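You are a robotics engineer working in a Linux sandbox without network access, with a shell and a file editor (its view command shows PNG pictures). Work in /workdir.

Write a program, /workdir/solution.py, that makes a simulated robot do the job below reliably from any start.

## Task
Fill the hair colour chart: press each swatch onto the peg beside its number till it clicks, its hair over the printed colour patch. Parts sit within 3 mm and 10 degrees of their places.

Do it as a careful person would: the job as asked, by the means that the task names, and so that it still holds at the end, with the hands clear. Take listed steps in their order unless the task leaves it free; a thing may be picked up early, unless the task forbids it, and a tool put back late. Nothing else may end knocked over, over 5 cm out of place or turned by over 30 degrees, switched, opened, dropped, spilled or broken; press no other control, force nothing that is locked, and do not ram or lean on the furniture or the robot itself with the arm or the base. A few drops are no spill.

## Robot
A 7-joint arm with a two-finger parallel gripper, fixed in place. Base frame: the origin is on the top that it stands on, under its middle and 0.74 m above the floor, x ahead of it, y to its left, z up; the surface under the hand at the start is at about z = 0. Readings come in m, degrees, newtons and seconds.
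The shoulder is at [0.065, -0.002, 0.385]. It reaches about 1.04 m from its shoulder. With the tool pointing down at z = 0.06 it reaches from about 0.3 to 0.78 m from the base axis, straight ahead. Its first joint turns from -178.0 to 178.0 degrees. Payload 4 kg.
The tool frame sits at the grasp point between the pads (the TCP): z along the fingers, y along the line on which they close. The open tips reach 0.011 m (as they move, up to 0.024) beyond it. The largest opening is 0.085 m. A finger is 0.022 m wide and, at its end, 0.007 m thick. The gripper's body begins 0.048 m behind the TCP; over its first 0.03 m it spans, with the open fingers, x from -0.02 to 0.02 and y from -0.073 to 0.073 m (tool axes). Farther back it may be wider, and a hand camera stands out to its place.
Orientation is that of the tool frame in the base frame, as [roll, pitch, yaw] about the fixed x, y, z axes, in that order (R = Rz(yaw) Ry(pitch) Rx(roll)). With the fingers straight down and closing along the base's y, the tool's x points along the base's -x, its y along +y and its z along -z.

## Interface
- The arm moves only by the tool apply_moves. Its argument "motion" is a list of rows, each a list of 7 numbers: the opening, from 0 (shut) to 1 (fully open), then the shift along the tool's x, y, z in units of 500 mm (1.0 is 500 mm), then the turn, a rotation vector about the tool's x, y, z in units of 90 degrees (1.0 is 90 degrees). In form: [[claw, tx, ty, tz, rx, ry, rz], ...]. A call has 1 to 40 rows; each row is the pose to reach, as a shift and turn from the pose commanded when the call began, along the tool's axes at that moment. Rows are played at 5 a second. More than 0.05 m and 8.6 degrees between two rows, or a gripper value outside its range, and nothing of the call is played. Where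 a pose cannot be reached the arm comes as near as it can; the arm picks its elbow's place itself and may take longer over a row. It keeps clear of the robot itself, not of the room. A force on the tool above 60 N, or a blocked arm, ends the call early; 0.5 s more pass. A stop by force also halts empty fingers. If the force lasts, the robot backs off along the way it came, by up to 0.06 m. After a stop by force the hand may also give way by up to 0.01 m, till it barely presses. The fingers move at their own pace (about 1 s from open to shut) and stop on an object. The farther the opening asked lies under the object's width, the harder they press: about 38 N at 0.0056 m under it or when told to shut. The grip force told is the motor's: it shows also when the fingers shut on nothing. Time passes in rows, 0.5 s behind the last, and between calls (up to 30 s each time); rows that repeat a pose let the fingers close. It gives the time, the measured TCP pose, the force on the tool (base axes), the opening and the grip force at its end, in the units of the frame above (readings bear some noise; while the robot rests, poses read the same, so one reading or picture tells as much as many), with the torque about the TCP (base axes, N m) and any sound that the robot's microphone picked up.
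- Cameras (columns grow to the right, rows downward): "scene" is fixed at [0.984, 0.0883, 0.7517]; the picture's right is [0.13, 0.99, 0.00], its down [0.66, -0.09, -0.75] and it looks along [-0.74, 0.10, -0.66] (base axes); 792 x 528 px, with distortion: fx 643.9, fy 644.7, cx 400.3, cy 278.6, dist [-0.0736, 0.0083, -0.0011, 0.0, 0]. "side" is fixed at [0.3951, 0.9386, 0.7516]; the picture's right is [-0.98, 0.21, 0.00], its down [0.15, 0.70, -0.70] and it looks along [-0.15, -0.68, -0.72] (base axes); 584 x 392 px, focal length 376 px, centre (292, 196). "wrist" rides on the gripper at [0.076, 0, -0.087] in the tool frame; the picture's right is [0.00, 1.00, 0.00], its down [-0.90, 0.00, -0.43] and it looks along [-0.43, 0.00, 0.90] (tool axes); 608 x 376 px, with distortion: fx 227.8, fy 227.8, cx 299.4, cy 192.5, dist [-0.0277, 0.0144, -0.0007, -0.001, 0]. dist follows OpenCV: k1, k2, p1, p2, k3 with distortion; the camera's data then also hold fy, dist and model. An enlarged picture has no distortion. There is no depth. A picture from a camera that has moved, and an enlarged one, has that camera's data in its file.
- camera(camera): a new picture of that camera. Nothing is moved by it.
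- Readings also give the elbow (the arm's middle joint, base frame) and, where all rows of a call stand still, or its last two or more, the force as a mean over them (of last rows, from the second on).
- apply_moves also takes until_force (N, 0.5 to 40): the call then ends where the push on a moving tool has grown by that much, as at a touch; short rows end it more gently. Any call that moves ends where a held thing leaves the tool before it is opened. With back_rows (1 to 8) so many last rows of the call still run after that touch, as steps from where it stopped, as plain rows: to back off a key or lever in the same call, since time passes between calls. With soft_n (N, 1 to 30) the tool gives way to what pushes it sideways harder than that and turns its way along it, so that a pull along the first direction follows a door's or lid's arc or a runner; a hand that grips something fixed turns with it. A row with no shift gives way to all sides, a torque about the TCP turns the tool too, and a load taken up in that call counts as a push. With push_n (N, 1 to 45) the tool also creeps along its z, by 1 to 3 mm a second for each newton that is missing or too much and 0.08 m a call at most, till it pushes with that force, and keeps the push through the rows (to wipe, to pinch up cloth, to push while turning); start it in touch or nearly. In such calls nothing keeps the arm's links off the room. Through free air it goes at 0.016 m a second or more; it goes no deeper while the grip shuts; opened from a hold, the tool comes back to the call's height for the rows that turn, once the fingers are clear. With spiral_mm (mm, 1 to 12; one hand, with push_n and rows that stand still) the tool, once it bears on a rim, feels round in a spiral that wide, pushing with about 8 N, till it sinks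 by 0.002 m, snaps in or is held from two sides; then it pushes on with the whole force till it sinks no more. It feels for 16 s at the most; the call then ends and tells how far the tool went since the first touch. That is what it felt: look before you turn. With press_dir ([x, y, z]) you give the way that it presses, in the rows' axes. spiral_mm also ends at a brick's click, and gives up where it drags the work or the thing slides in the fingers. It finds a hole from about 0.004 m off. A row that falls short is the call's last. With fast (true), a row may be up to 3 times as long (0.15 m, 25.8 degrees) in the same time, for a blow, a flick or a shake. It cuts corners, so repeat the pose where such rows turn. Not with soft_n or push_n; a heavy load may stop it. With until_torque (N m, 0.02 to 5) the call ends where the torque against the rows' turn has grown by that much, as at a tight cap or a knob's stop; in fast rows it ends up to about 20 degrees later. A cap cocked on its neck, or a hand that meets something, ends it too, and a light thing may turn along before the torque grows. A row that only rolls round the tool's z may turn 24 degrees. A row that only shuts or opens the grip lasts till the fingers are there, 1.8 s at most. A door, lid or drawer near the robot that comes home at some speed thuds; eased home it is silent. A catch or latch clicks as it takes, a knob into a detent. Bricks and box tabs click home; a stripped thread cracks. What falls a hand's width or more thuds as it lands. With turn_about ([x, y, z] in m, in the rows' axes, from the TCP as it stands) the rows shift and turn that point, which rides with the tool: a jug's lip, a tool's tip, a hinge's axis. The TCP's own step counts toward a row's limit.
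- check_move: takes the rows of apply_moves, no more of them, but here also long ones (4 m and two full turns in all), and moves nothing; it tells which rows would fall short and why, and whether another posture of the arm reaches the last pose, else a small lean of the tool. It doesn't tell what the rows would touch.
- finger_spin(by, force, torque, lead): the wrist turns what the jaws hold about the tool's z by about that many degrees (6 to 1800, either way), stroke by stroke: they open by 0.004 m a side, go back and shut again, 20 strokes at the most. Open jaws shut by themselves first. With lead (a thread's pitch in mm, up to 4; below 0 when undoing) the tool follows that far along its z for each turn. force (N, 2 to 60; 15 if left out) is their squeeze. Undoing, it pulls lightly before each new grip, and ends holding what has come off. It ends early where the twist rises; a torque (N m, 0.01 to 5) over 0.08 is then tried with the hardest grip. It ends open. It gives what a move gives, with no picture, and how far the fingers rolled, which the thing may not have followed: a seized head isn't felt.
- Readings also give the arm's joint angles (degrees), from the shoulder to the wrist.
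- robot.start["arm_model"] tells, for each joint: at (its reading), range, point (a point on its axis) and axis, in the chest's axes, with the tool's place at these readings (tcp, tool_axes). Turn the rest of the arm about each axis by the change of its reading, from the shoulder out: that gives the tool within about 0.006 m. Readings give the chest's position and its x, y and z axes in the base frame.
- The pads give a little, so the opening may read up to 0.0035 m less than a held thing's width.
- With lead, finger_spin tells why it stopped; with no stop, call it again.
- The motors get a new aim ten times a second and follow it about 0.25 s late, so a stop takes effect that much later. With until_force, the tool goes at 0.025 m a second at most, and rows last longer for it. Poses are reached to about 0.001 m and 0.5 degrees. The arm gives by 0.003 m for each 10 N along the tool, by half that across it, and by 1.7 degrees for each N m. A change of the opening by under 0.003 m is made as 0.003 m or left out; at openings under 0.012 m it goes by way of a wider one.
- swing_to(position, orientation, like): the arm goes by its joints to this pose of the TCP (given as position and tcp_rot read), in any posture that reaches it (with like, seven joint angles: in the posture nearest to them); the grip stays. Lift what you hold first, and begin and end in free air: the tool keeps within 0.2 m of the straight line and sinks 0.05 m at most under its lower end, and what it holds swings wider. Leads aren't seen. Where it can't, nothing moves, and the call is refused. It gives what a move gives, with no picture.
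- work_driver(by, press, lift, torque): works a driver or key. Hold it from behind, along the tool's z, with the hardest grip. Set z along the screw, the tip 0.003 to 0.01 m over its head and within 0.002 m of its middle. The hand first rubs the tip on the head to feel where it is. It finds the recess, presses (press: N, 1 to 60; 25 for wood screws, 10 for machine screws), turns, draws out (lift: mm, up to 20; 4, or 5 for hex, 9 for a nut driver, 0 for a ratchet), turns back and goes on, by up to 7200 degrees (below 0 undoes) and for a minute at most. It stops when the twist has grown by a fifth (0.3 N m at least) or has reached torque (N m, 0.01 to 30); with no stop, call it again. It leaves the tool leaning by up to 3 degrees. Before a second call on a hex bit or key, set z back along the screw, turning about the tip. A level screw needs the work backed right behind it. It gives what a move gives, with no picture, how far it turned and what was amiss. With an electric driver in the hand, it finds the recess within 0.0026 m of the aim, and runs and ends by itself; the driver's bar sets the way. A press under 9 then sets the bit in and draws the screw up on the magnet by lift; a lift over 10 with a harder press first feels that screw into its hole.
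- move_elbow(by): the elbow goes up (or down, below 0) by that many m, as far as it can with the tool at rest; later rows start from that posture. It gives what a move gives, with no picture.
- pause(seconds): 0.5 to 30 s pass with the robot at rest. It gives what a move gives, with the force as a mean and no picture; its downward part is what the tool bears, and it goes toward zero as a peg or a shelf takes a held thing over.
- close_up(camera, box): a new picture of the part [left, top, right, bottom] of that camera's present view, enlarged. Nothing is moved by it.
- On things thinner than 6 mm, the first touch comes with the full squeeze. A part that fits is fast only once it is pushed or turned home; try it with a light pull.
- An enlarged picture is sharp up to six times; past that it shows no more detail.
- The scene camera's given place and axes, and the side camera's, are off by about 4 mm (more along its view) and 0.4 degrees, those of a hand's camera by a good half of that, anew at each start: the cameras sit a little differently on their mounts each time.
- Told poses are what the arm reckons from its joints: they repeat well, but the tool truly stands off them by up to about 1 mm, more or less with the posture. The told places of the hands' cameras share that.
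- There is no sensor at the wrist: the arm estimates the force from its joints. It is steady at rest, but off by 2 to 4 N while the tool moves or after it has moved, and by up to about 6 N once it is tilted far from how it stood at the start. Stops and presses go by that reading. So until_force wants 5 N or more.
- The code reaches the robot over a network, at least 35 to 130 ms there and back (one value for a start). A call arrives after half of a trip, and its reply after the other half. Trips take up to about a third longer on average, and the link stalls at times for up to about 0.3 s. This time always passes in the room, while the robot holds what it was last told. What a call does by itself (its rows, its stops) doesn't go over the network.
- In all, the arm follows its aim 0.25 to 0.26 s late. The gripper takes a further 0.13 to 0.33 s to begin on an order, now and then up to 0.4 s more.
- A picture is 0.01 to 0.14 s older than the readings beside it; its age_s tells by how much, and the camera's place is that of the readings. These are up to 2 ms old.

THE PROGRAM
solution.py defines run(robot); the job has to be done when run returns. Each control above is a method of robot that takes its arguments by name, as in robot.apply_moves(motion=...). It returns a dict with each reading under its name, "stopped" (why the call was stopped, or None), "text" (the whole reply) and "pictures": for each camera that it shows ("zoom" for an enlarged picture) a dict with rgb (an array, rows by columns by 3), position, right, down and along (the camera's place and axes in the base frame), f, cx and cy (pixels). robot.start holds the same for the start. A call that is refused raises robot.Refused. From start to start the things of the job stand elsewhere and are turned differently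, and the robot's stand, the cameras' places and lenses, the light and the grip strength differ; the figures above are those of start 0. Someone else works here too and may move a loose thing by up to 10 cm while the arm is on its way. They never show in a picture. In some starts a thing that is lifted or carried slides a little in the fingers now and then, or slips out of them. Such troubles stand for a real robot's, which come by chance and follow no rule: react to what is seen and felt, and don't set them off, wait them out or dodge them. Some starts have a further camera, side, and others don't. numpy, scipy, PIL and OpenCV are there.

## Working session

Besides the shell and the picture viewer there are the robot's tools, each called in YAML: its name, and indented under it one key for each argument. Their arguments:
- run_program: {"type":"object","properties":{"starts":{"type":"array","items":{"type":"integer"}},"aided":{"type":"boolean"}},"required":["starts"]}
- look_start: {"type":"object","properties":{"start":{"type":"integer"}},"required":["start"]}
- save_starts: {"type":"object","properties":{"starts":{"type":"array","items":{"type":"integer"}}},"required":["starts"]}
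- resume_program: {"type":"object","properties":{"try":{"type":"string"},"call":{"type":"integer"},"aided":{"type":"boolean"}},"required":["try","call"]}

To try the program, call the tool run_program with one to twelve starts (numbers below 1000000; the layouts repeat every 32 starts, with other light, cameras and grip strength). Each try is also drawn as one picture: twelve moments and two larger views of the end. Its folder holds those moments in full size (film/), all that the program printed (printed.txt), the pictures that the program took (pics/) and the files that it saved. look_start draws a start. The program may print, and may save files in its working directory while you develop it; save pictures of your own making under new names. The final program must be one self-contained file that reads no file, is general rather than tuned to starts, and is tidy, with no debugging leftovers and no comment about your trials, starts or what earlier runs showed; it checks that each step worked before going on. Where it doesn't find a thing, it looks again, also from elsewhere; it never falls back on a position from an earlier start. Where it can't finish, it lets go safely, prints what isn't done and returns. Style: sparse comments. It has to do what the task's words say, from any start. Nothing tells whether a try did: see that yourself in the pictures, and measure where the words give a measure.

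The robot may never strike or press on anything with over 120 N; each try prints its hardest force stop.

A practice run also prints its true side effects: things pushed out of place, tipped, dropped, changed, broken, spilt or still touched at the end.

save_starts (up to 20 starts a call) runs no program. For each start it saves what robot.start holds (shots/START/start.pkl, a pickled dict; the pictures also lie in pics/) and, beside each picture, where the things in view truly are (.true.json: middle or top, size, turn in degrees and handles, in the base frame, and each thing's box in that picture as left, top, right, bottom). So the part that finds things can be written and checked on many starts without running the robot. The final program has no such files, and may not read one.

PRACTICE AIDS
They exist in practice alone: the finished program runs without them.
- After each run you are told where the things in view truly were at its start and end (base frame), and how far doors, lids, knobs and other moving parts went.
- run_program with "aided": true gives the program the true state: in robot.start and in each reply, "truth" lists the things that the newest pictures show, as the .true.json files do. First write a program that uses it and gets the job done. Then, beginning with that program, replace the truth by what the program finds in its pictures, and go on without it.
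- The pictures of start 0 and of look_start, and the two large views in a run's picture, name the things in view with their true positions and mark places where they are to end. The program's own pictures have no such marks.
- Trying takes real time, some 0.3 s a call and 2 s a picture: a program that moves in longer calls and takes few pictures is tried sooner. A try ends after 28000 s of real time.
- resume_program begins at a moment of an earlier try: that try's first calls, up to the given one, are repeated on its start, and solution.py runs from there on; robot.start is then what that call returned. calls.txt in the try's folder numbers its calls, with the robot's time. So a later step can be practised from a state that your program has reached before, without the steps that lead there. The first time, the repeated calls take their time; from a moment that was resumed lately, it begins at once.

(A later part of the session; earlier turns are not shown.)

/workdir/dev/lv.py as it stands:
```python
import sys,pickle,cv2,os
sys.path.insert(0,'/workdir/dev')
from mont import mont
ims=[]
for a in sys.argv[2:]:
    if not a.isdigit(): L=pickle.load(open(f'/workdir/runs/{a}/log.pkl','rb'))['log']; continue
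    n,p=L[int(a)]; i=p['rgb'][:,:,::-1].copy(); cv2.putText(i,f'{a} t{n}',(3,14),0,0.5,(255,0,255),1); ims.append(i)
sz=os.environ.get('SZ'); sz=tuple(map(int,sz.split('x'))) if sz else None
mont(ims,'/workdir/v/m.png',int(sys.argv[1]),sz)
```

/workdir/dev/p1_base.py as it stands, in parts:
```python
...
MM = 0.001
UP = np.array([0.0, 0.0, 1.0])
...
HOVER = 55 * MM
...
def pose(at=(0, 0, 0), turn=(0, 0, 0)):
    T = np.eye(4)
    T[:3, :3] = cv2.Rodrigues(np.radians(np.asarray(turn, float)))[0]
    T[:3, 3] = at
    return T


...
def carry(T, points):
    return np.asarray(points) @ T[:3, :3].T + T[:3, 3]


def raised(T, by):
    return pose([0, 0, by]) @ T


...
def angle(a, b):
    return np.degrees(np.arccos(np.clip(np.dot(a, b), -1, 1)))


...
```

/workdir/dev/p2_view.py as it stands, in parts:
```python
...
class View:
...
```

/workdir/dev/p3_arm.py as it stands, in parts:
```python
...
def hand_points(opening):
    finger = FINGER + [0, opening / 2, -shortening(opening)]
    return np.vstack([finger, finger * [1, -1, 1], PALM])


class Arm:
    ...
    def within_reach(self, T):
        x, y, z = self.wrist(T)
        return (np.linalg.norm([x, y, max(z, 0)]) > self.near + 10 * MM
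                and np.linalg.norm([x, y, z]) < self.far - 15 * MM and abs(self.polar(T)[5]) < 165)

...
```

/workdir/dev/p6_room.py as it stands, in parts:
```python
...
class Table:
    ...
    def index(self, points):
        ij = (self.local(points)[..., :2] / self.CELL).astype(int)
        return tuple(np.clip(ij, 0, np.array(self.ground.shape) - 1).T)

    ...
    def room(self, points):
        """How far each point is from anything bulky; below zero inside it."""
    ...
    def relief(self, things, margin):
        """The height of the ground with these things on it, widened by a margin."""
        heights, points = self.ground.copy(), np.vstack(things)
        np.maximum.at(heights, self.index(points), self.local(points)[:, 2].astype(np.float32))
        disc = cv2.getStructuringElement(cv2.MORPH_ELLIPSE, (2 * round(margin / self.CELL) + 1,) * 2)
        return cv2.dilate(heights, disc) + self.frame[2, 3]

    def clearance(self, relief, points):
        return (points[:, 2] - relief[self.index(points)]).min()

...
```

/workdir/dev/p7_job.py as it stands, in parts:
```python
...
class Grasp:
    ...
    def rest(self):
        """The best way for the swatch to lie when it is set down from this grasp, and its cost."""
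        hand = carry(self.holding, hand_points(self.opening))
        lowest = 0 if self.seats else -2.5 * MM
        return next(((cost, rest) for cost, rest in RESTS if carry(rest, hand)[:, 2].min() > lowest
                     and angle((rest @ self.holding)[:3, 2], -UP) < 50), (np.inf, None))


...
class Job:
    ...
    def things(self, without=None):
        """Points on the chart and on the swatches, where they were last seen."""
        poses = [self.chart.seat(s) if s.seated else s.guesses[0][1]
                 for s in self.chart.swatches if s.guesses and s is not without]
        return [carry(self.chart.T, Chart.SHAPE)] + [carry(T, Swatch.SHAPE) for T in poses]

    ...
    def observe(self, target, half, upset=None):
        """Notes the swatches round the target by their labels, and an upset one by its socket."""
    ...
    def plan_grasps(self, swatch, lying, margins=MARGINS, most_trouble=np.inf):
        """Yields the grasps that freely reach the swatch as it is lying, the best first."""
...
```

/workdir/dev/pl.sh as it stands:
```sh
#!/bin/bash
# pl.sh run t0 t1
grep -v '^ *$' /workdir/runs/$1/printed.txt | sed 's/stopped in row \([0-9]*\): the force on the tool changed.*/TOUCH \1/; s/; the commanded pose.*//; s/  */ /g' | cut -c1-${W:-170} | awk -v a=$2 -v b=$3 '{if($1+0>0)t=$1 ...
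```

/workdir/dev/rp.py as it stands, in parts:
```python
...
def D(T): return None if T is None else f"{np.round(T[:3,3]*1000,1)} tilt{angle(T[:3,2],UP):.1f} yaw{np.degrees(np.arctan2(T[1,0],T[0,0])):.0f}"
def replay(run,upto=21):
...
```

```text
SUMMARY t 681.3 snaps 15 swings 3 peak 46 left [] ['1 laid hair60', '1 laid hair45', '10@223: stopped in row 12: the held thing left the tool; the command', '10 laid ends255', '10 laid faces45', '10 laid hair45', '75@645: stopped in row 11: the held thing left the tool; the command']

start 68: the program ran to its end; ended at 523 s after 408 calls; force stops 0; side effects: none; picture: runs/017_start68/film.png
truly, at the start (base frame, m): black hair swatch middle [0.324, -0.182, 0.015], turned -39.0 degrees; chestnut hair swatch middle [0.358, -0.02, 0.012], turned 147.0 degrees; ash hair swatch middle [0.244, 0.471, 0.016], turned 82.0 degrees; golden hair swatch middle [0.301, 0.006, 0.016], turned -9.0 degrees; blonde hair swatch middle [0.318, 0.562, 0.016], turned -91.0 degrees; cherry hair swatch middle [0.3, 0.405, 0.016], turned 113.0 degrees; copper hair swatch middle [0.174, 0.458, 0.016], turned 167.0 degrees; honey hair swatch middle [0.196, -0.045, 0.016], turned 95.0 degrees; slate hair swatch middle [0.21, -0.097, 0.016], turned 179.0 degrees; silver hair swatch middle [0.196, 0.52, 0.016], turned 82.0 degrees; rose hair swatch middle [0.14, -0.157, 0.014], turned 27.0 degrees; violet hair swatch middle [0.196, 0.009, 0.016], turned 88.0 degrees; navy hair swatch middle [0.286, 0.523, 0.016], turned 95.0 degrees; lagoon hair swatch middle [0.316, -0.088, 0.016], turned -76.0 degrees; moss hair swatch middle [0.196, 0.589, 0.016], turned -71.0 degrees; hair colour chart middle [0.245, 0.21, 0.019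], turned 90.0 degrees
truly, at the end (base frame, m): black hair swatch middle [0.192, 0.077, 0.03], turned 90.0 degrees; chestnut hair swatch middle [0.192, 0.137, 0.03], turned 90.0 degrees; ash hair swatch middle [0.192, 0.197, 0.03], turned 90.0 degrees; golden hair swatch middle [0.192, 0.257, 0.03], turned 90.0 degrees; blonde hair swatch middle [0.192, 0.317, 0.03], turned 90.0 degrees; cherry hair swatch middle [0.25, 0.077, 0.03], turned 90.0 degrees; copper hair swatch middle [0.25, 0.137, 0.03], turned 90.0 degrees; honey hair swatch middle [0.25, 0.197, 0.03], turned 89.0 degrees; slate hair swatch middle [0.25, 0.257, 0.03], turned 90.0 degrees; silver hair swatch middle [0.25, 0.317, 0.03], turned 90.0 degrees; rose hair swatch middle [0.308, 0.077, 0.03], turned 90.0 degrees; violet hair swatch middle [0.308, 0.137, 0.03], turned 90.0 degrees; navy hair swatch middle [0.308, 0.197, 0.03], turned 90.0 degrees; lagoon hair swatch middle [0.308, 0.257, 0.03], turned 90.0 degrees; moss hair swatch middle [0.308, 0.317, 0.03], turned 90.0 degrees; hair colour chart middle [0.245, 0.21, 0.019], turned 90.0 degrees
                                                                                                                                                                                                                                                                                                                                                                                                                                                                                                                                                                                                                                                                                                                                                                                                                                                                                                                                                                                                                                                                                                                                                                                                                                                                                                       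                                                                                                                                                                                                                                                                                                                                                                                                                                                                                                                                                                                                                                                                                                                                                                                                                                                                                                                                                                                                                                                                                                                                                                                                                       
SUMMARY t 523.4 snaps 15 swings 1 peak 42 left [] ['1 laid head-32']

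start 84: the program ran to its end; ended at 559 s after 473 calls; force stops 0; side effects: none; picture: runs/017_start84/film.png
truly, at the start (base frame, m): black hair swatch middle [0.197, -0.207, 0.016], turned 48.0 degrees; chestnut hair swatch middle [0.316, -0.175, 0.014], turned -119.0 degrees; ash hair swatch middle [0.685, 0.182, 0.012], turned 167.0 degrees; golden hair swatch middle [0.316, -0.088, 0.016], turned 50.0 degrees; blonde hair swatch middle [0.718, 0.313, 0.016], turned 48.0 degrees; cherry hair swatch middle [0.599, 0.195, 0.016], turned 49.0 degrees; copper hair swatch middle [0.575, 0.298, 0.016], turned 48.0 degrees; honey hair swatch middle [0.211, -0.07, 0.016], turned 179.0 degrees; slate hair swatch middle [0.172, -0.105, 0.016], turned 44.0 degrees; silver hair swatch middle [0.578, 0.376, 0.015], turned -70.0 degrees; rose hair swatch middle [0.142, -0.145, 0.016], turned 5.0 degrees; violet hair swatch middle [0.251, -0.026, 0.016], turned 43.0 degrees; navy hair swatch middle [0.678, 0.274, 0.016], turned 50.0 degrees; lagoon hair swatch middle [0.237, -0.167, 0.016], turned 50.0 degrees; moss hair swatch middle [0.654, 0.377, 0.016], turned 50.0 degrees
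truly, at the end (base frame, m): black hair swatch middle [0.297, 0.025, 0.03], turned 45.0 degrees; chestnut hair swatch middle [0.339, 0.068, 0.03], turned 45.0 degrees; ash hair swatch middle [0.381, 0.11, 0.03], turned 45.0 degrees; golden hair swatch middle [0.424, 0.153, 0.03], turned 45.0 degrees; blonde hair swatch middle [0.466, 0.195, 0.03], turned 46.0 degrees; cherry hair swatch middle [0.338, -0.016, 0.03], turned 45.0 degrees; copper hair swatch middle [0.38, 0.027, 0.03], turned 45.0 degrees; honey hair swatch middle [0.422, 0.069, 0.03], turned 45.0 degrees; slate hair swatch middle [0.465, 0.111, 0.03], turned 45.0 degrees; silver hair swatch middle [0.507, 0.154, 0.03], turned 45.0 degrees; rose hair swatch middle [0.379, -0.057, 0.03], turned 45.0 degrees; violet hair swatch middle [0.421, -0.014, 0.03], turned 45.0 degrees; navy hair swatch middle [0.464, 0.028, 0.03], turned 46.0 degrees; lagoon hair swatch middle [0.506, 0.071, 0.03], turned 45.0 degrees; moss hair swatch middle [0.548, 0.113, 0.03], turned 45.0 degrees; hair colour chart middle [0.428, 0.082, 0.019], turned 45.0 degrees
                                                                                                                                                                                                                                                                                                                                                                                                                                                                                                                                                                                                                                                                                                                                                                                                                                                                                                                                                                                                                                                                                                                                                                                                                                                                                                                       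                                                                                                                                                                                                                                                                                                                                                                                                                                                                                                                                                                                                                                                                                                                                                                                                                                                                                                                                                                                                                                                                                 
SUMMARY t 559.3 snaps 15 swings 0 peak 45 left [] ['7@180: stopped in row 21: the held thing left the tool; the command', '45@356: its label does not show in the hand', '45 laid head24']

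start 83: the program ran to its end; ended at 843 s after 600 calls; force stops 0; side effects: none; picture: runs/017_start83/film.png
truly, at the start (base frame, m): black hair swatch middle [0.386, -0.107, 0.016], turned 93.0 degrees; chestnut hair swatch middle [0.456, 0.006, 0.013], turned 68.0 degrees; ash hair swatch middle [0.419, 0.506, 0.016], turned 141.0 degrees; golden hair swatch middle [0.386, 0.061, 0.016], turned 95.0 degrees; blonde hair swatch middle [0.386, 0.629, 0.016], turned 93.0 degrees; cherry hair swatch middle [0.341, 0.449, 0.016], turned -88.0 degrees; copper hair swatch middle [0.296, 0.517, 0.016], turned 93.0 degrees; honey hair swatch middle [0.231, -0.034, 0.011], turned -75.0 degrees; slate hair swatch middle [0.316, -0.07, 0.016], turned 44.0 degrees; silver hair swatch middle [0.224, 0.587, 0.011], turned -34.0 degrees; rose hair swatch middle [0.266, -0.138, 0.016], turned -156.0 degrees; violet hair swatch middle [0.316, 0.04, 0.016], turned 4.0 degrees; navy hair swatch middle [0.386, 0.573, 0.016], turned 95.0 degrees; lagoon hair swatch middle [0.416, -0.062, 0.016], turned -77.0 degrees; moss hair swatch middle [0.296, 0.63, 0.016], turned 95.0 degrees; staff t-shirt middle [0.494, -0.288, 0.05], its own corners (two of the hem, then the upper outer ends) [[0.451, -0.388, 0.006], [0.469, -0.355, 0.005], [0.534, -0.385, 0.035], [0.519, -0.385, 0.008]], the middle of its top edge [0.516, -0.23, 0.082], 12% lying open
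truly, at the end (base frame, m): black hair swatch middle [0.292, 0.127, 0.03], turned 90.0 degrees; chestnut hair swatch middle [0.292, 0.187, 0.03], turned 90.0 degrees; ash hair swatch middle [0.292, 0.247, 0.03], turned 90.0 degrees; golden hair swatch middle [0.292, 0.307, 0.03], turned 90.0 degrees; blonde hair swatch middle [0.292, 0.367, 0.03], turned 90.0 degrees; cherry hair swatch middle [0.35, 0.127, 0.03], turned 90.0 degrees; copper hair swatch middle [0.35, 0.187, 0.03], turned 90.0 degrees; honey hair swatch middle [0.35, 0.247, 0.03], turned 90.0 degrees; slate hair swatch middle [0.35, 0.307, 0.03], turned 90.0 degrees; silver hair swatch middle [0.35, 0.367, 0.03], turned 90.0 degrees; rose hair swatch middle [0.408, 0.128, 0.03], turned 91.0 degrees; violet hair swatch middle [0.408, 0.187, 0.03], turned 90.0 degrees; navy hair swatch middle [0.408, 0.248, 0.03], turned 90.0 degrees; lagoon hair swatch middle [0.408, 0.307, 0.03], turned 90.0 degrees; moss hair swatch middle [0.408, 0.367, 0.03], turned 90.0 degrees; hair colour chart middle [0.345, 0.26, 0.019], turned 90.0 degrees
                                                                                                                                                                                                                                                                                                                                                                                                                                                                                                                                                                                                                                                                                                                                                                                                                                                                                                                                                                                                                                                                                                                                                                                                                                                                                                                              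                                                                                                                                                                                                                                                                                                                                                                                                                                                                                                                                                                                                                                                                                                                                                                                                                                                                                                                                                                                                                                            
SUMMARY t 843.0 snaps 15 swings 2 peak 48 left [] ['39 laid faces150', '39 laid ends45', '45@408: stopped in row 12: the held thing left the tool; the command', '45 laid head195', '45 laid head135', '45 laid hair45']

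start 74: the program ran to its end; ended at 501 s after 414 calls; force stops 0; side effects: none; picture: runs/017_start74/film.png
truly, at the start (base frame, m): black hair swatch middle [0.427, -0.053, 0.016], turned -90.0 degrees; chestnut hair swatch middle [0.386, 0.054, 0.016], turned 90.0 degrees; ash hair swatch middle [0.386, 0.564, 0.016], turned 85.0 degrees; golden hair swatch middle [0.438, 0.072, 0.016], turned 0.0 degrees; blonde hair swatch middle [0.386, 0.679, 0.016], turned 93.0 degrees; cherry hair swatch middle [0.454, 0.532, 0.013], turned 28.0 degrees; copper hair swatch middle [0.296, 0.567, 0.016], turned 93.0 degrees; honey hair swatch middle [0.296, 0.055, 0.016], turned 95.0 degrees; slate hair swatch middle [0.296, -0.002, 0.016], turned 89.0 degrees; silver hair swatch middle [0.25, 0.624, 0.015], turned -137.0 degrees; rose hair swatch middle [0.296, -0.056, 0.016], turned 98.0 degrees; violet hair swatch middle [0.304, 0.095, 0.016], turned 92.0 degrees; navy hair swatch middle [0.369, 0.62, 0.016], turned -143.0 degrees; lagoon hair swatch middle [0.386, -0.001, 0.016], turned 95.0 degrees; moss hair swatch middle [0.27, 0.69, 0.016], turned 125.0 degrees; hair colour chart middle [0.345, 0.31, 0.019], turned 90.0 degrees
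truly, at the end (base frame, m): black hair swatch middle [0.292, 0.178, 0.03], turned 90.0 degrees; chestnut hair swatch middle [0.292, 0.238, 0.03], turned 90.0 degrees; ash hair swatch middle [0.292, 0.297, 0.03], turned 90.0 degrees; golden hair swatch middle [0.292, 0.358, 0.03], turned 90.0 degrees; blonde hair swatch middle [0.292, 0.418, 0.03], turned 90.0 degrees; cherry hair swatch middle [0.35, 0.177, 0.03], turned 89.0 degrees; copper hair swatch middle [0.35, 0.238, 0.03], turned 90.0 degrees; honey hair swatch middle [0.35, 0.297, 0.03], turned 88.0 degrees; slate hair swatch middle [0.35, 0.358, 0.03], turned 90.0 degrees; silver hair swatch middle [0.35, 0.418, 0.03], turned 90.0 degrees; rose hair swatch middle [0.408, 0.177, 0.03], turned 90.0 degrees; violet hair swatch middle [0.408, 0.238, 0.03], turned 90.0 degrees; navy hair swatch middle [0.408, 0.298, 0.03], turned 91.0 degrees; lagoon hair swatch middle [0.408, 0.358, 0.03], turned 90.0 degrees; moss hair swatch middle [0.408, 0.418, 0.03], turned 90.0 degrees; hair colour chart middle [0.346, 0.311, 0.019], turned 90.0 degrees
                                                                                                                                                                                                                                                                                                                                                                                                                                                                                                                                                                                                                                                                                                                                                                                                                                                                                                                                                                                                                                                                                                                                                                                                                                                                                                                             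                                                                                                                                                                                                                                                                                                                                                                                                                                                                                                                                                                                                                                                                                                                                                                                                                                                                                                                                                                                                                                                                                                                                                                                                                 
SUMMARY t 501.1 snaps 15 swings 1 peak 44 left [] []

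start 92: the program ran to its end; ended at 529 s after 434 calls; force stops 0; side effects: none; picture: runs/017_start92/film.png
truly, at the start (base frame, m): black hair swatch middle [0.401, -0.076, 0.016], turned 144.0 degrees; chestnut hair swatch middle [0.386, 0.054, 0.016], turned 90.0 degrees; ash hair swatch middle [0.456, 0.586, 0.013], turned 88.0 degrees; golden hair swatch middle [0.464, 0.097, 0.012], turned -63.0 degrees; blonde hair swatch middle [0.418, 0.684, 0.016], turned -32.0 degrees; cherry hair swatch middle [0.386, 0.511, 0.016], turned 94.0 degrees; copper hair swatch middle [0.316, 0.557, 0.016], turned -107.0 degrees; honey hair swatch middle [0.311, 0.051, 0.016], turned 18.0 degrees; slate hair swatch middle [0.296, -0.002, 0.016], turned 89.0 degrees; silver hair swatch middle [0.229, 0.616, 0.011], turned -160.0 degrees; rose hair swatch middle [0.322, -0.068, 0.016], turned -17.0 degrees; violet hair swatch middle [0.296, 0.109, 0.016], turned 88.0 degrees; navy hair swatch middle [0.386, 0.623, 0.016], turned 95.0 degrees; lagoon hair swatch middle [0.445, 0.0, 0.015], turned 127.0 degrees; moss hair swatch middle [0.302, 0.659, 0.016], turned -45.0 degrees; hair colour chart middle [0.345, 0.31, 0.019], turned 90.0 degrees
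truly, at the end (base frame, m): black hair swatch middle [0.292, 0.178, 0.03], turned 90.0 degrees; chestnut hair swatch middle [0.292, 0.237, 0.03], turned 90.0 degrees; ash hair swatch middle [0.292, 0.298, 0.03], turned 90.0 degrees; golden hair swatch middle [0.292, 0.358, 0.03], turned 90.0 degrees; blonde hair swatch middle [0.292, 0.418, 0.03], turned 90.0 degrees; cherry hair swatch middle [0.35, 0.178, 0.03], turned 90.0 degrees; copper hair swatch middle [0.35, 0.238, 0.03], turned 90.0 degrees; honey hair swatch middle [0.35, 0.298, 0.03], turned 90.0 degrees; slate hair swatch middle [0.35, 0.358, 0.03], turned 90.0 degrees; silver hair swatch middle [0.35, 0.418, 0.03], turned 91.0 degrees; rose hair swatch middle [0.408, 0.178, 0.03], turned 90.0 degrees; violet hair swatch middle [0.408, 0.238, 0.03], turned 90.0 degrees; navy hair swatch middle [0.408, 0.298, 0.03], turned 90.0 degrees; lagoon hair swatch middle [0.408, 0.358, 0.03], turned 91.0 degrees; moss hair swatch middle [0.408, 0.418, 0.03], turned 90.0 degrees; hair colour chart middle [0.346, 0.311, 0.019], turned 90.0 degrees
                                                                                                                                                                                                                                                                                                                                                                                                                                                                                                                                                                                                                                                                                                                                                                                                                                                                                                                                                                                                                                                                                                                                                                                                                                                                                                                             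                                                                                                                                                                                                                                                                                                                                                                                                                                                                                                                                                                                                                                                                                                                                                                                                                                                                                                                                                                                                                                                                             
SUMMARY t 528.6 snaps 15 swings 1 peak 43 left [] ['1@70: its label does not show in the hand', '1 laid head32', '34@270: stopped in row 8: the held thing left the tool; the commande']
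```

```bash
cd /workdir; mkdir -p dev/v017 && cp dev/p*_*.py dev/v017/; G='insert\|recover\|fit_sw'; W=230 dev/pl.sh 017_start80 283 320 | grep -v $G | head -24; echo ...;  W=200 dev/pl.sh 017_start80 704 735 | grep -v $G | head -20
```

```text
#62  284.6 observe -> h0.05 39 [176.2 -76.8 2.1] tilt3.4 yaw75.7
#63 #64  287.3 observe -> h0.05 39 [175.5 -76.6 2. ] tilt3.4 yaw75.7
#65 #66  296.1 observe -> h0.05 
#67 #68  308.9 observe -> h0.05 39 [175.9 -77.7 2. ] tilt3.4 yaw75.6
#69 #70  318.1 observe -> h0.05 39 [176.1 -77.5 2. ] tilt3.4 yaw75.7; 45 [ 249.5 -111.7 10.1] tilt3.4 yaw48.6
#71 Swatch 39: the hand has no room round it
 318.1 search 39
...
#158  715.3 observe 39 -> h0.07 39 [175.7 -77.1 2. ] tilt3.4 yaw75.6
#159  715.3 pick 39
#160  720.4 observe -> h0.055 39 [176.2 -77. 2.1] tilt3.4 yaw75.7
#161  720.4 observe -> h0.022 39 [175.9 -76.9 1.7] tilt3.4 yaw75.7
 720.4 take 39 ('ends', -24, 0, 0) cost 99 hold [15.5 -2. 30.1] joints [ -8. 46. 11. 138. -10. 21. 12.]
 726.1 feel -> [181.2 -60.5 25. ] F[-2.2, -0.6, 8.0] None
 728.0 grip -> 0.0488 F[-0.2, 0.9, 9.1]
 729.5 set_down 39
```

View /workdir/runs/017_start80/film.png

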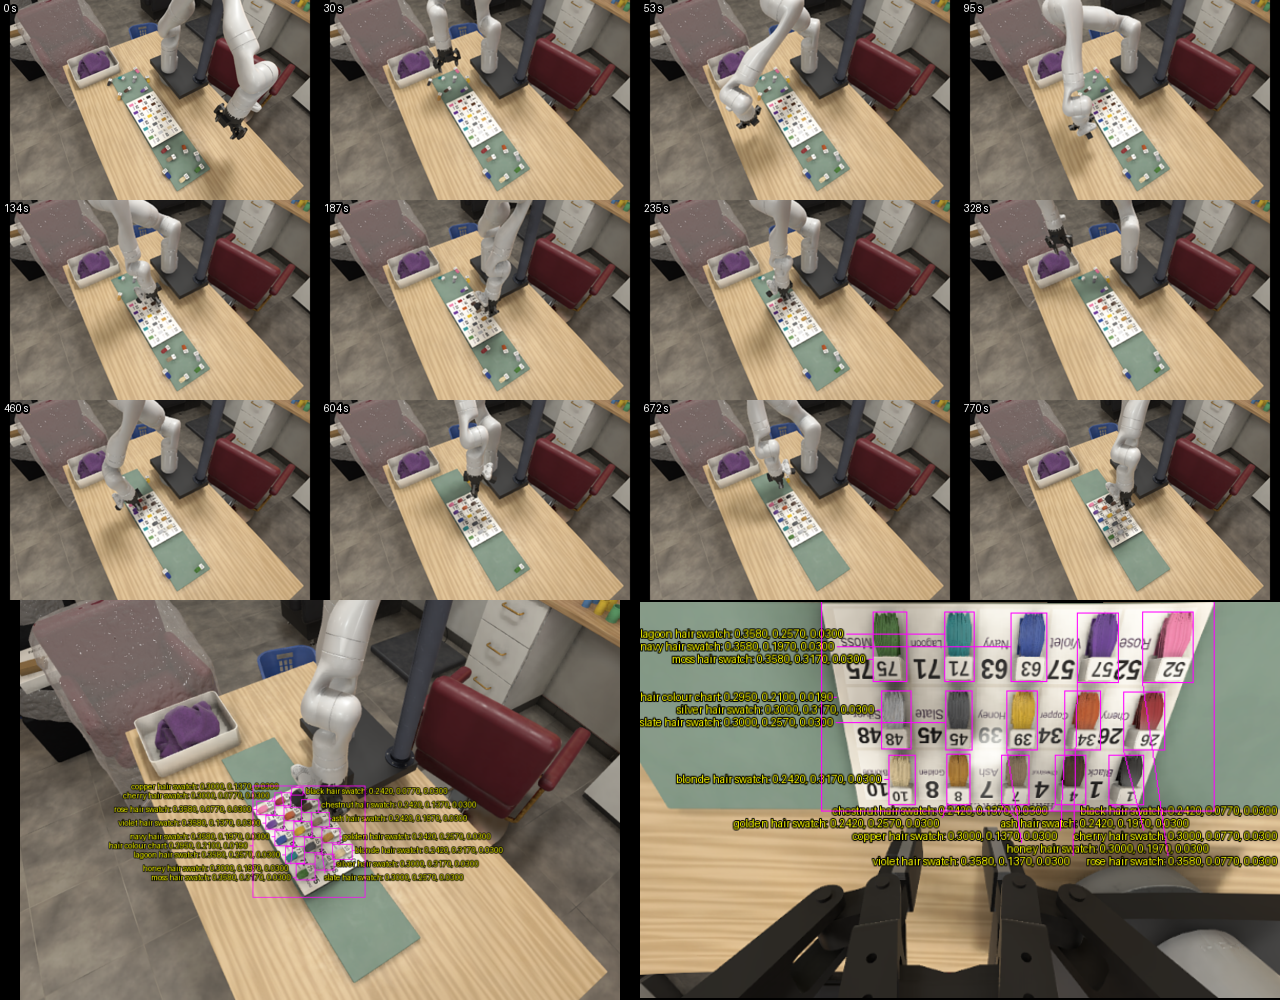

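```bash
cd /workdir/dev; cat > t17.py <<'E'
from rp import *
run,n=sys.argv[1:3]
j=replay(run); s=j.sw[n]; tb=j.table
for k in map(int,sys.argv[3:]):
    j.arm.look=lambda *a:View(j.L['log'][k][1]); j.observe(np.array([0,0,0.02]),0)
print(D(s.T),'frame z',tb.frame[2,3])
nar=tb.relief(j.things(s),2*MM)
c=s.T[:3,3]
print('relief along x',np.round(nar[tb.index(c+np.outer(np.arange(-30,31,4),[MM,0,0]))]*1000))
R=[]
for f in j.grasps:
    T=s.T@f[0].holding
    if angle(T[:3,2],-UP)>66 or not (j.arm.within_reach(T) and j.arm.within_reach(T@pose(-UP*HOVER))): continue
    Q=[]
    for g in f:
        way=[s.T@g.holding@pose(-UP*b) for b in np.linspace(0,HOVER,6)]
        way+=[raised(way[-1],b) for b in (0.02,0.05,0.08)]
        P=[carry(W,hand_points(g.opening)) for W in way]
        a=min(tb.clearance(nar,p) for p in P)*1000; b=min(tb.room(p).min() for p in P)*1000
        if g.rest[0]<999: Q.append((round(min(a,b),1),round(a,1),round(b,1),g.kind,round(g.cost),g.rest[0]))
    R+=sorted(Q)[-1:]
for r in sorted(R,reverse=True)[:14]: print(*r)
print([(g.kind,round(g.cost),g.rest[0]) for g in itertools.islice(j.plan_grasps(s,s.T),4)])
E
python3 t17.py 017_start80 39 62; cd ..; SZ=608x376 python3 dev/lv.py 2 017_start80 63 160
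```

```text
[176.2 -76.8   2.1] tilt3.4 yaw76 frame z 0.001519037493846076
relief along x [ 2.  2.  2.  2.  2.  2.  2.  2.  2.  2.  2.  2. 10. 10. 10. 10.]
0.4 0.4 6.8 ('ends', -24, 0, 0) 67 100
-1.0 -1.0 22.8 ('ends', -32, 0, 0) 81 100
-2.4 -2.4 48.8 ('ends', 315, 0, 0) 81 100
-3.0 1.5 -3.0 ('head', 315, 0, 180) 59 100
-3.0 1.5 -3.0 ('head', 315, 0, 0) 59 100
-3.0 0.1 -3.0 ('hair', 315, 0, 180) 79 100
-3.0 0.1 -3.0 ('hair', 315, 0, 0) 79 100
-3.0 -0.2 -3.0 ('head', -32, 7, 180) 66 100
-3.0 -0.2 -3.0 ('head', -32, 7, 0) 66 100
-3.0 -0.4 -3.0 ('hair', 45, 0, 0) 79 100
-3.0 -2.5 -3.0 ('head', -24, 14, 180) 73 100
-3.0 -2.5 -3.0 ('head', -24, 14, 0) 73 100
-3.0 -2.8 -3.0 ('head', -32, 14, 180) 73 100
-3.0 -2.8 -3.0 ('head', -32, 14, 0) 73 100
[]
```

View /workdir/v/m.png

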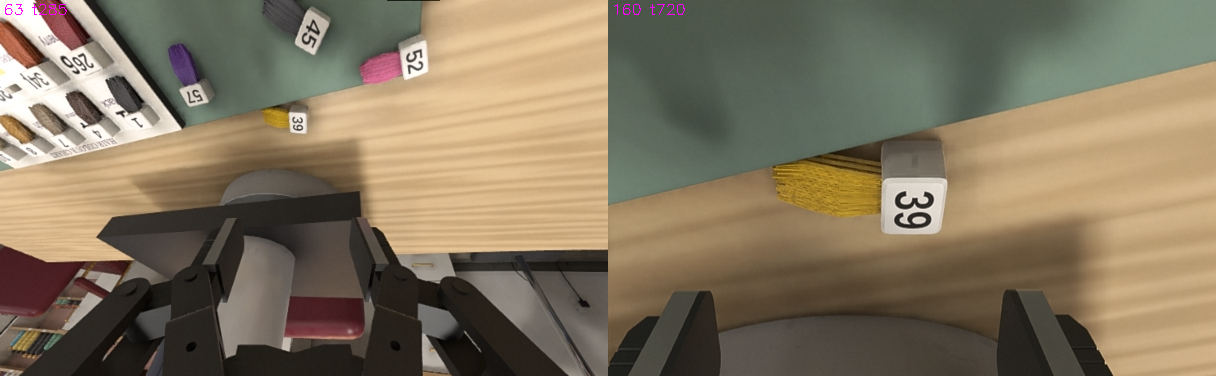

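```bash
cd /workdir/dev; cat build.sh; wc -l p*.py; cat p1_base.py p2_view.py
```

```text
#!/bin/bash
# build.sh [extra parts...]  -> ../solution.py
cd /workdir/dev; cat p1_base.py p2_view.py p3_arm.py p5_label.py p4_chart.py p6_room.py p7_job.py "$@" > ../solution.py; python3 -c "import sys; sys.dont_write_bytecode=True; sys.path.insert(0,'..'); import solution"; python3 -m pyflakes ../solution.py 2>/dev/null; wc -l ../solution.py
  166 p1_base.py
  148 p2_view.py
  203 p3_arm.py
  121 p4_chart.py
  204 p5_label.py
  120 p6_room.py
  560 p7_job.py
   11 pk.py
 1533 total
"""Fills a hair colour chart: reads the numbers, then clicks each swatch onto its peg.

Chart and swatches share one kind of frame: x runs down the print (the way the hair
points), y to the print's right and z out of it. Poses are 4 x 4 matrices, in metres.
"""
import itertools
import re
from collections import Counter, defaultdict
from contextlib import suppress
from functools import cached_property
from operator import itemgetter

import cv2
import numpy as np
from scipy import ndimage
from scipy.spatial.transform import Rotation

MM = 0.001
UP = np.array([0.0, 0.0, 1.0])
first = itemgetter(0)

CHART_HALF = np.array([95, 160]) * MM
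CHART_THICK = 14 * MM
MAT_THICK = 8 * MM
PEGS = np.array([[-69 + 58 * r, -133 + 60 * c, 0] for r in range(3) for c in range(5)]) * MM
PEG_HEIGHT = 8 * MM
PATCH_AT, PATCH_HALF = np.array([25, 0]) * MM, np.array([13, 9]) * MM
NUMBER_AT = np.array([0.95, 28.55]) * MM

HEAD = np.array([18, 24, 16]) * MM
SOCKET_HALF = np.array([3.08, 5.05]) * MM

JAW_SPAN = 85 * MM
TIP = 23 * MM
FINGER_HALF = 11 * MM
RELEASE = 9 * MM
HOVER = 55 * MM
TOUCH = 7
GIVE = np.array([0.15, 0.15, 0.33]) * MM  # of the arm for each newton, in the tool's axes

# The typeface at its size on a swatch: outlines of x,y points in 0.05 mm, holes after '|'.
FIGURES = {
    '0': '-110,-8 -101,-42 -80,-62 -49,-74 8,-78 52,-73 85,-58 104,-35 109,-1 100,32 77,52 58,60 '
         '31,66 -14,68 -60,61 -88,47 -105,25 | -78,-10 -76,7 -67,17 -50,24 -23,28 46,25 70,15 '
         '77,-2 75,-18 67,-27 49,-33 29,-37 -25,-37 -51,-34 -69,-27',
    '1': '-109,-11 -74,-65 -43,-65 -74,-13 76,-13 76,-67 108,-67 108,79 76,79 76,29 -109,29',
    '2': '-102,-43 -92,-57 -76,-70 -51,-77 -48,-37 -66,-30 -73,-23 -77,-12 -77,4 -69,20 -44,26 '
         '-20,13 25,-39 53,-66 77,-79 105,-79 105,69 72,69 72,-31 54,-21 7,36 -14,54 -36,64 '
         '-59,64 -77,60 -96,45 -107,19 -109,-14',
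    '3': '-112,-12 -106,-37 -96,-57 -77,-72 -54,-79 -51,-40 -72,-31 -80,-14 -79,3 -70,18 -52,24 '
         '-33,20 -21,3 -19,-27 12,-27 12,1 19,18 32,28 57,28 72,16 77,-5 74,-22 62,-36 45,-41 '
         '49,-83 77,-73 95,-56 106,-30 108,2 104,27 96,45 85,57 67,67 40,71 18,63 3,46 -5,20 '
         '-14,42 -25,55 -41,63 -64,64 -87,56 -101,41 -109,18',
    '4': '-109,5 30,-86 61,-86 61,12 106,12 106,51 61,51 61,80 32,80 32,51 -109,51 | -70,12 '
         '32,12 32,-54 24,-48',
    '5': '-109,-65 12,-73 12,-35 -1,-14 -1,6 4,18 14,28 39,34 64,26 76,7 76,-12 72,-27 50,-40 '
         '53,-80 76,-72 95,-56 106,-29 109,5 100,37 85,58 63,70 33,75 3,70 -20,54 -33,29 -36,-1 '
         '-23,-32 -79,-29 -79,62 -109,62',
    '6': '-109,-3 -106,-22 -98,-41 -73,-64 -36,-75 10,-79 55,-72 85,-58 104,-32 109,2 102,32 '
         '86,55 61,67 29,71 -3,61 -19,48 -28,32 -31,3 -26,-17 -9,-40 -49,-34 -64,-26 -77,-13 '
         '-77,9 -68,20 -55,26 -61,64 -84,54 -99,41 -106,23 | -1,-12 -1,4 4,17 21,28 56,28 71,16 '
         '76,4 76,-9 71,-20 61,-29 40,-36 24,-36 8,-29',
    '7': '-108,70 -108,-76 -75,-76 -75,32 -13,-9 22,-27 65,-41 106,-45 106,-2 66,2 31,11 -15,32 '
         '-76,69',
    '8': '-109,-14 -105,-35 -97,-51 -87,-64 -72,-72 -51,-75 -30,-70 -14,-56 -6,-36 3,-59 16,-72 '
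         '34,-79 59,-79 83,-70 100,-50 108,-18 107,18 101,37 92,52 80,62 62,70 32,71 15,63 2,50 '
         '-6,28 -16,48 -30,61 -55,67 -80,61 -98,45 -107,19 | 7,-12 10,14 24,27 41,29 64,27 80,13 '
         '81,-15 74,-28 61,-37 28,-37 14,-27 | -81,-17 -81,7 -71,20 -58,24 -41,24 -28,19 -20,8 '
         '-19,-16 -31,-29 -46,-34 -59,-33 -71,-28',
    '9': '-112,-10 -105,-42 -88,-64 -64,-76 -33,-80 -5,-73 9,-65 25,-45 30,-25 30,-9 25,9 7,31 '
         '46,25 63,16 73,3 75,-10 73,-21 66,-30 52,-38 58,-75 82,-65 96,-51 104,-33 107,-2 97,31 '
         '71,55 32,67 -18,70 -61,63 -90,48 -107,24 | -79,-12 -79,1 -73,14 -54,25 -26,27 -11,20 '
         '-3,10 1,-2 0,-14 -6,-27 -25,-37 -47,-38 -61,-35 -74,-25',
}
FIGURE_PITCH = 8.6 * MM
CHART_TYPE_SCALE = {1: 1.8, 2: 1.41}

# Each label is set a little differently: extra height and width (%), and shift to the right (mm).
LABEL_SETTING = {
    '1': (0.2, -0.6, -0.17), '4': (0.7, 1.5, 0.09), '7': (1.4, 2.3, 0.02),
    '8': (0.0, -0.2, 0.07), '10': (-1.2, 1.9, -0.10), '26': (0.0, -0.3, 0.01),
    '34': (-0.5, -0.2, 0.02), '39': (0.0, -0.2, 0.01), '45': (0.0, -0.1, -0.01),
    '48': (-0.1, -0.6, 0.02), '52': (-0.6, 0.1, -0.02), '57': (0.0, 0.9, -0.04),
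    '63': (0.0, -0.3, 0.01), '71': (0.3, 1.2, -0.06), '75': (0.1, 0.7, -0.04),
}


# ---------------------------------------------------------------- geometry

def pose(at=(0, 0, 0), turn=(0, 0, 0)):
    T = np.eye(4)
    T[:3, :3] = cv2.Rodrigues(np.radians(np.asarray(turn, float)))[0]
    T[:3, 3] = at
    return T


def turn_of(T):
    return Rotation.from_matrix(T[:3, :3]).as_rotvec(degrees=True)


def inverse(T):
    return np.linalg.inv(T)


def carry(T, points):
    return np.asarray(points) @ T[:3, :3].T + T[:3, 3]


def raised(T, by):
    return pose([0, 0, by]) @ T


def turned(T, turn):
    """The pose turned on the spot, about an axis given in the base frame."""
    return pose(T[:3, 3], turn) @ pose(-T[:3, 3]) @ T


def unit(v):
    return v / (np.linalg.norm(v, axis=-1, keepdims=True) + 1e-12)


def wrap(degrees):
    return (degrees + 180) % 360 - 180


def turn_between(a, b):
    axis = np.cross(a, b)
    return unit(axis) * np.degrees(np.arctan2(np.linalg.norm(axis), np.dot(a, b)))


def facing(T, direction):
    return turned(T, turn_between(T[:3, 2], direction))


def angle(a, b):
    return np.degrees(np.arccos(np.clip(np.dot(a, b), -1, 1)))


def gap(A, B):
    """Distance and angle between two poses."""
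    return np.linalg.norm(A[:3, 3] - B[:3, 3]), np.linalg.norm(turn_of(inverse(A) @ B))


def alike(A, B, distance, turn):
    return all(np.less(gap(A, B), (distance, turn)))


def flat(xy, z=0.0):
    xy = np.asarray(xy, float)
    return np.concatenate([xy, np.full(xy.shape[:-1] + (1,), z)], -1)


def lattice(*axes):
    return np.stack(np.meshgrid(*axes, indexing='ij'), -1)


def block(low, high, step):
    """Points all over the faces of a box; the arguments are in mm."""
    points = lattice(*(np.linspace(a, b, int(np.ceil((b - a) / step)) + 1)
                       for a, b in zip(low, high)))
    return points[((points == low) | (points == high)).any(-1)] * MM


DOWN = pose(turn=[0, 180, 0])


# ---------------------------------------------------------------- pictures

class View:
    def __init__(self, picture, mount=np.eye(4)):
        axes = np.array([picture[k] for k in ('right', 'down', 'along')]).T
        self.told = pose(picture['position'], turn_of(axes))
        self.T = self.told @ mount
        self.f = np.array([picture['f'], picture.get('fy', picture['f'])])
        self.centre = np.array([picture['cx'], picture['cy']]) - 0.5
        self.dist = np.array(picture.get('dist', np.zeros(5)), float)
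        self.rgb = np.asarray(picture['rgb'], np.float32)
        self.white, self.soft = self.rgb.min(2), cv2.GaussianBlur(self.rgb, (0, 0), 0.8)
        self.size = np.array(self.white.shape[::-1])

    def pixels(self, local):
        depth = np.maximum(local[..., 2], 1e-6)
        x, y = np.clip(local[..., 0] / depth, -2, 2), np.clip(local[..., 1] / depth, -2, 2)
        if self.dist.any():
            k1, k2, p1, p2, k3 = self.dist
            r = np.minimum(x * x + y * y, 3)
            g = 1 + r * (k1 + r * (k2 + r * k3))
            x, y = (x * g + 2 * p1 * x * y + p2 * (r + 2 * x * x),
                    y * g + 2 * p2 * x * y + p1 * (r + 2 * y * y))
        return np.stack([x, y], -1) * self.f + self.centre

    def project(self, points):
        return self.pixels(carry(inverse(self.T), points))

    def rays(self, pixels):
        """Directions in the camera's frame, with a depth of one."""
        xy = ((np.asarray(pixels, float) - self.centre) / self.f).reshape(-1, 1, 2)
        return flat(cv2.undistortPoints(xy, np.eye(3), self.dist)[:, 0], 1)

    def holds(self, pixels, border=1):
        return ((pixels >= border) & (pixels <= self.size - 1 - border)).all(-1)


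def sample(image, pixels):
    grid = pixels.astype(np.float32).reshape(-1, pixels.shape[-2], 2)
    values = cv2.remap(image, grid, None, cv2.INTER_LINEAR)
    return values.reshape(pixels.shape[:-1] + image.shape[2:])


def correlation(a, b):
    return float(unit(np.ravel(a) - np.mean(a)) @ unit(np.ravel(b) - np.mean(b)))


class Print:
    """Dark shapes on a light plane, held as points and outward normals along their outlines."""

    def __init__(self, outlines, spacing, z=0.0):
        self.outlines = outlines
        points, normals = [], []
        for outline in outlines:
            sides = np.roll(outline, -1, 0) - outline
            ends = np.cumsum(np.linalg.norm(sides, axis=1))
            along = np.arange(spacing / 2, ends[-1], spacing)
            k = np.searchsorted(ends, along)
            points.append(outline[k] + sides[k] - unit(sides[k]) * (ends[k] - along)[:, None])
            normals.append(unit(sides[k])[:, ::-1] * [1, -1])
        self.points, self.normals = flat(np.vstack(points), z), flat(np.vstack(normals))

    def edges(self, view, T, reach):
        """The outline points found in the view, each with its plane of sight (per pixel)."""
        steps = np.linspace(-1, 1, 25) * reach
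        at, out = carry(T, self.points), self.normals @ T[:3, :3].T
        pixels = view.pixels(at[:, None] + out[:, None] * steps[:, None])
        light = sample(view.white, pixels)
        slope = ndimage.gaussian_filter1d(light, 1.0, axis=1, order=1, mode='nearest')
        peak = (slope * (1 - 0.5 * (steps / reach) ** 2)).argmax(1)
        near = np.abs(np.arange(len(steps)) - peak[:, None]) <= 6
        rise = (np.maximum(slope, 0) * near).sum(1)
        weight = np.maximum(slope - 0.5 * slope[np.arange(len(peak)), peak][:, None], 0) * near
        shift = weight @ steps / (weight.sum(1) + 1e-9)
        found = (view.holds(pixels).all(1) & (peak > 1) & (peak < len(steps) - 2)
                 & (rise > np.maximum(12, 0.1 * light.max(1))))
        seen = at + out * shift[:, None]
        planes = unit(np.cross(seen, np.cross(T[:3, 2], out)))
        planes *= (np.sign((planes * out).sum(1)) * view.f[0] / at[:, 2])[:, None]
        return self.points[found], planes[found]


def fit(views, prints, place, spread, reaches):
    """Fits x so that each print, at place(x)[i] in view i's frame, lies on the edges seen.

    spread is how far each number is expected to be off zero. Returns x and, for each view,
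    how many outline points lie on an edge.
    """
    spread = np.asarray(spread, float)
    n = len(spread)
    x = np.zeros(n + len(views))
    for reach in reaches:
        edges = [p.edges(v, T, reach) for v, p, T in zip(views, prints, place(x[:n] * spread))]
        owner = np.concatenate([np.full(len(e[0]), i) for i, e in enumerate(edges)])
        per_metre = np.concatenate([np.linalg.norm(e[1], axis=1) for e in edges])
        slack = np.maximum(0.35, 0.15 * reach * per_metre)
        bleed = 0.5 * np.eye(len(views))[owner]

        def misses(y):
            return np.concatenate([(carry(T, points) * planes).sum(1)
                                   for T, (points, planes) in zip(place(y * spread), edges)])

        for widen in (3, 1.5, 1):
            base = misses(x[:n])
            J = np.column_stack([(misses(x[:n] + 1e-4 * e) - base) / 1e-4 for e in np.eye(n)]
                                + [bleed])
            miss = base + bleed @ x[n:]
            weight = 1 / (1 + (miss / (slack * widen)) ** 2) ** 2
            x -= np.linalg.solve(J.T * weight @ J + np.eye(len(x)), J.T @ (weight * miss) + x)
    hits = np.abs(misses(x[:n]) + bleed @ x[n:]) < np.maximum(0.6, 0.2 * MM * per_metre)
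    return x[:n] * spread, np.bincount(owner[hits], minlength=len(views))


def fit_pose(views, prints, T, spread, reaches):
    starts = [inverse(view.T) @ T for view in views]

    def place(x):
        step = pose(x[:3], x[3:])
        return [start @ step for start in starts]

    x, hits = fit(views, prints, place, spread, reaches)
    return T @ pose(x[:3], x[3:]), hits


def rectangle(middle, half):
    return middle + half * np.array([[-1, -1], [1, -1], [1, 1], [-1, 1]])


def typeset(number):
    outlines = []
    for k, figure in enumerate(number):
        for text in FIGURES[figure].split('|'):
            points = np.array([p.split(',') for p in text.split()], float) * 0.05 * MM
            outlines.append(points + [0, (k - (len(number) - 1) / 2) * FIGURE_PITCH])
    return outlines


def render(outlines, half, step):
    """The ink on a grid round the origin, and the grid's points."""
    count = np.round(np.asarray(half) / step).astype(int)
    canvas = np.zeros(4 * (2 * count + 1), np.uint8)
    corners = [np.round(((o / step + count) * 4 + 1.5)[:, ::-1] * 16).astype(np.int32)
               for o in outlines]
    cv2.fillPoly(canvas, corners, 1, shift=4)
    ink = cv2.resize(canvas.astype(np.float32), None, fx=0.25, fy=0.25, interpolation=cv2.INTER_AREA)
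    return ink, flat(lattice(*(np.arange(-n, n + 1) * step for n in count)))
```

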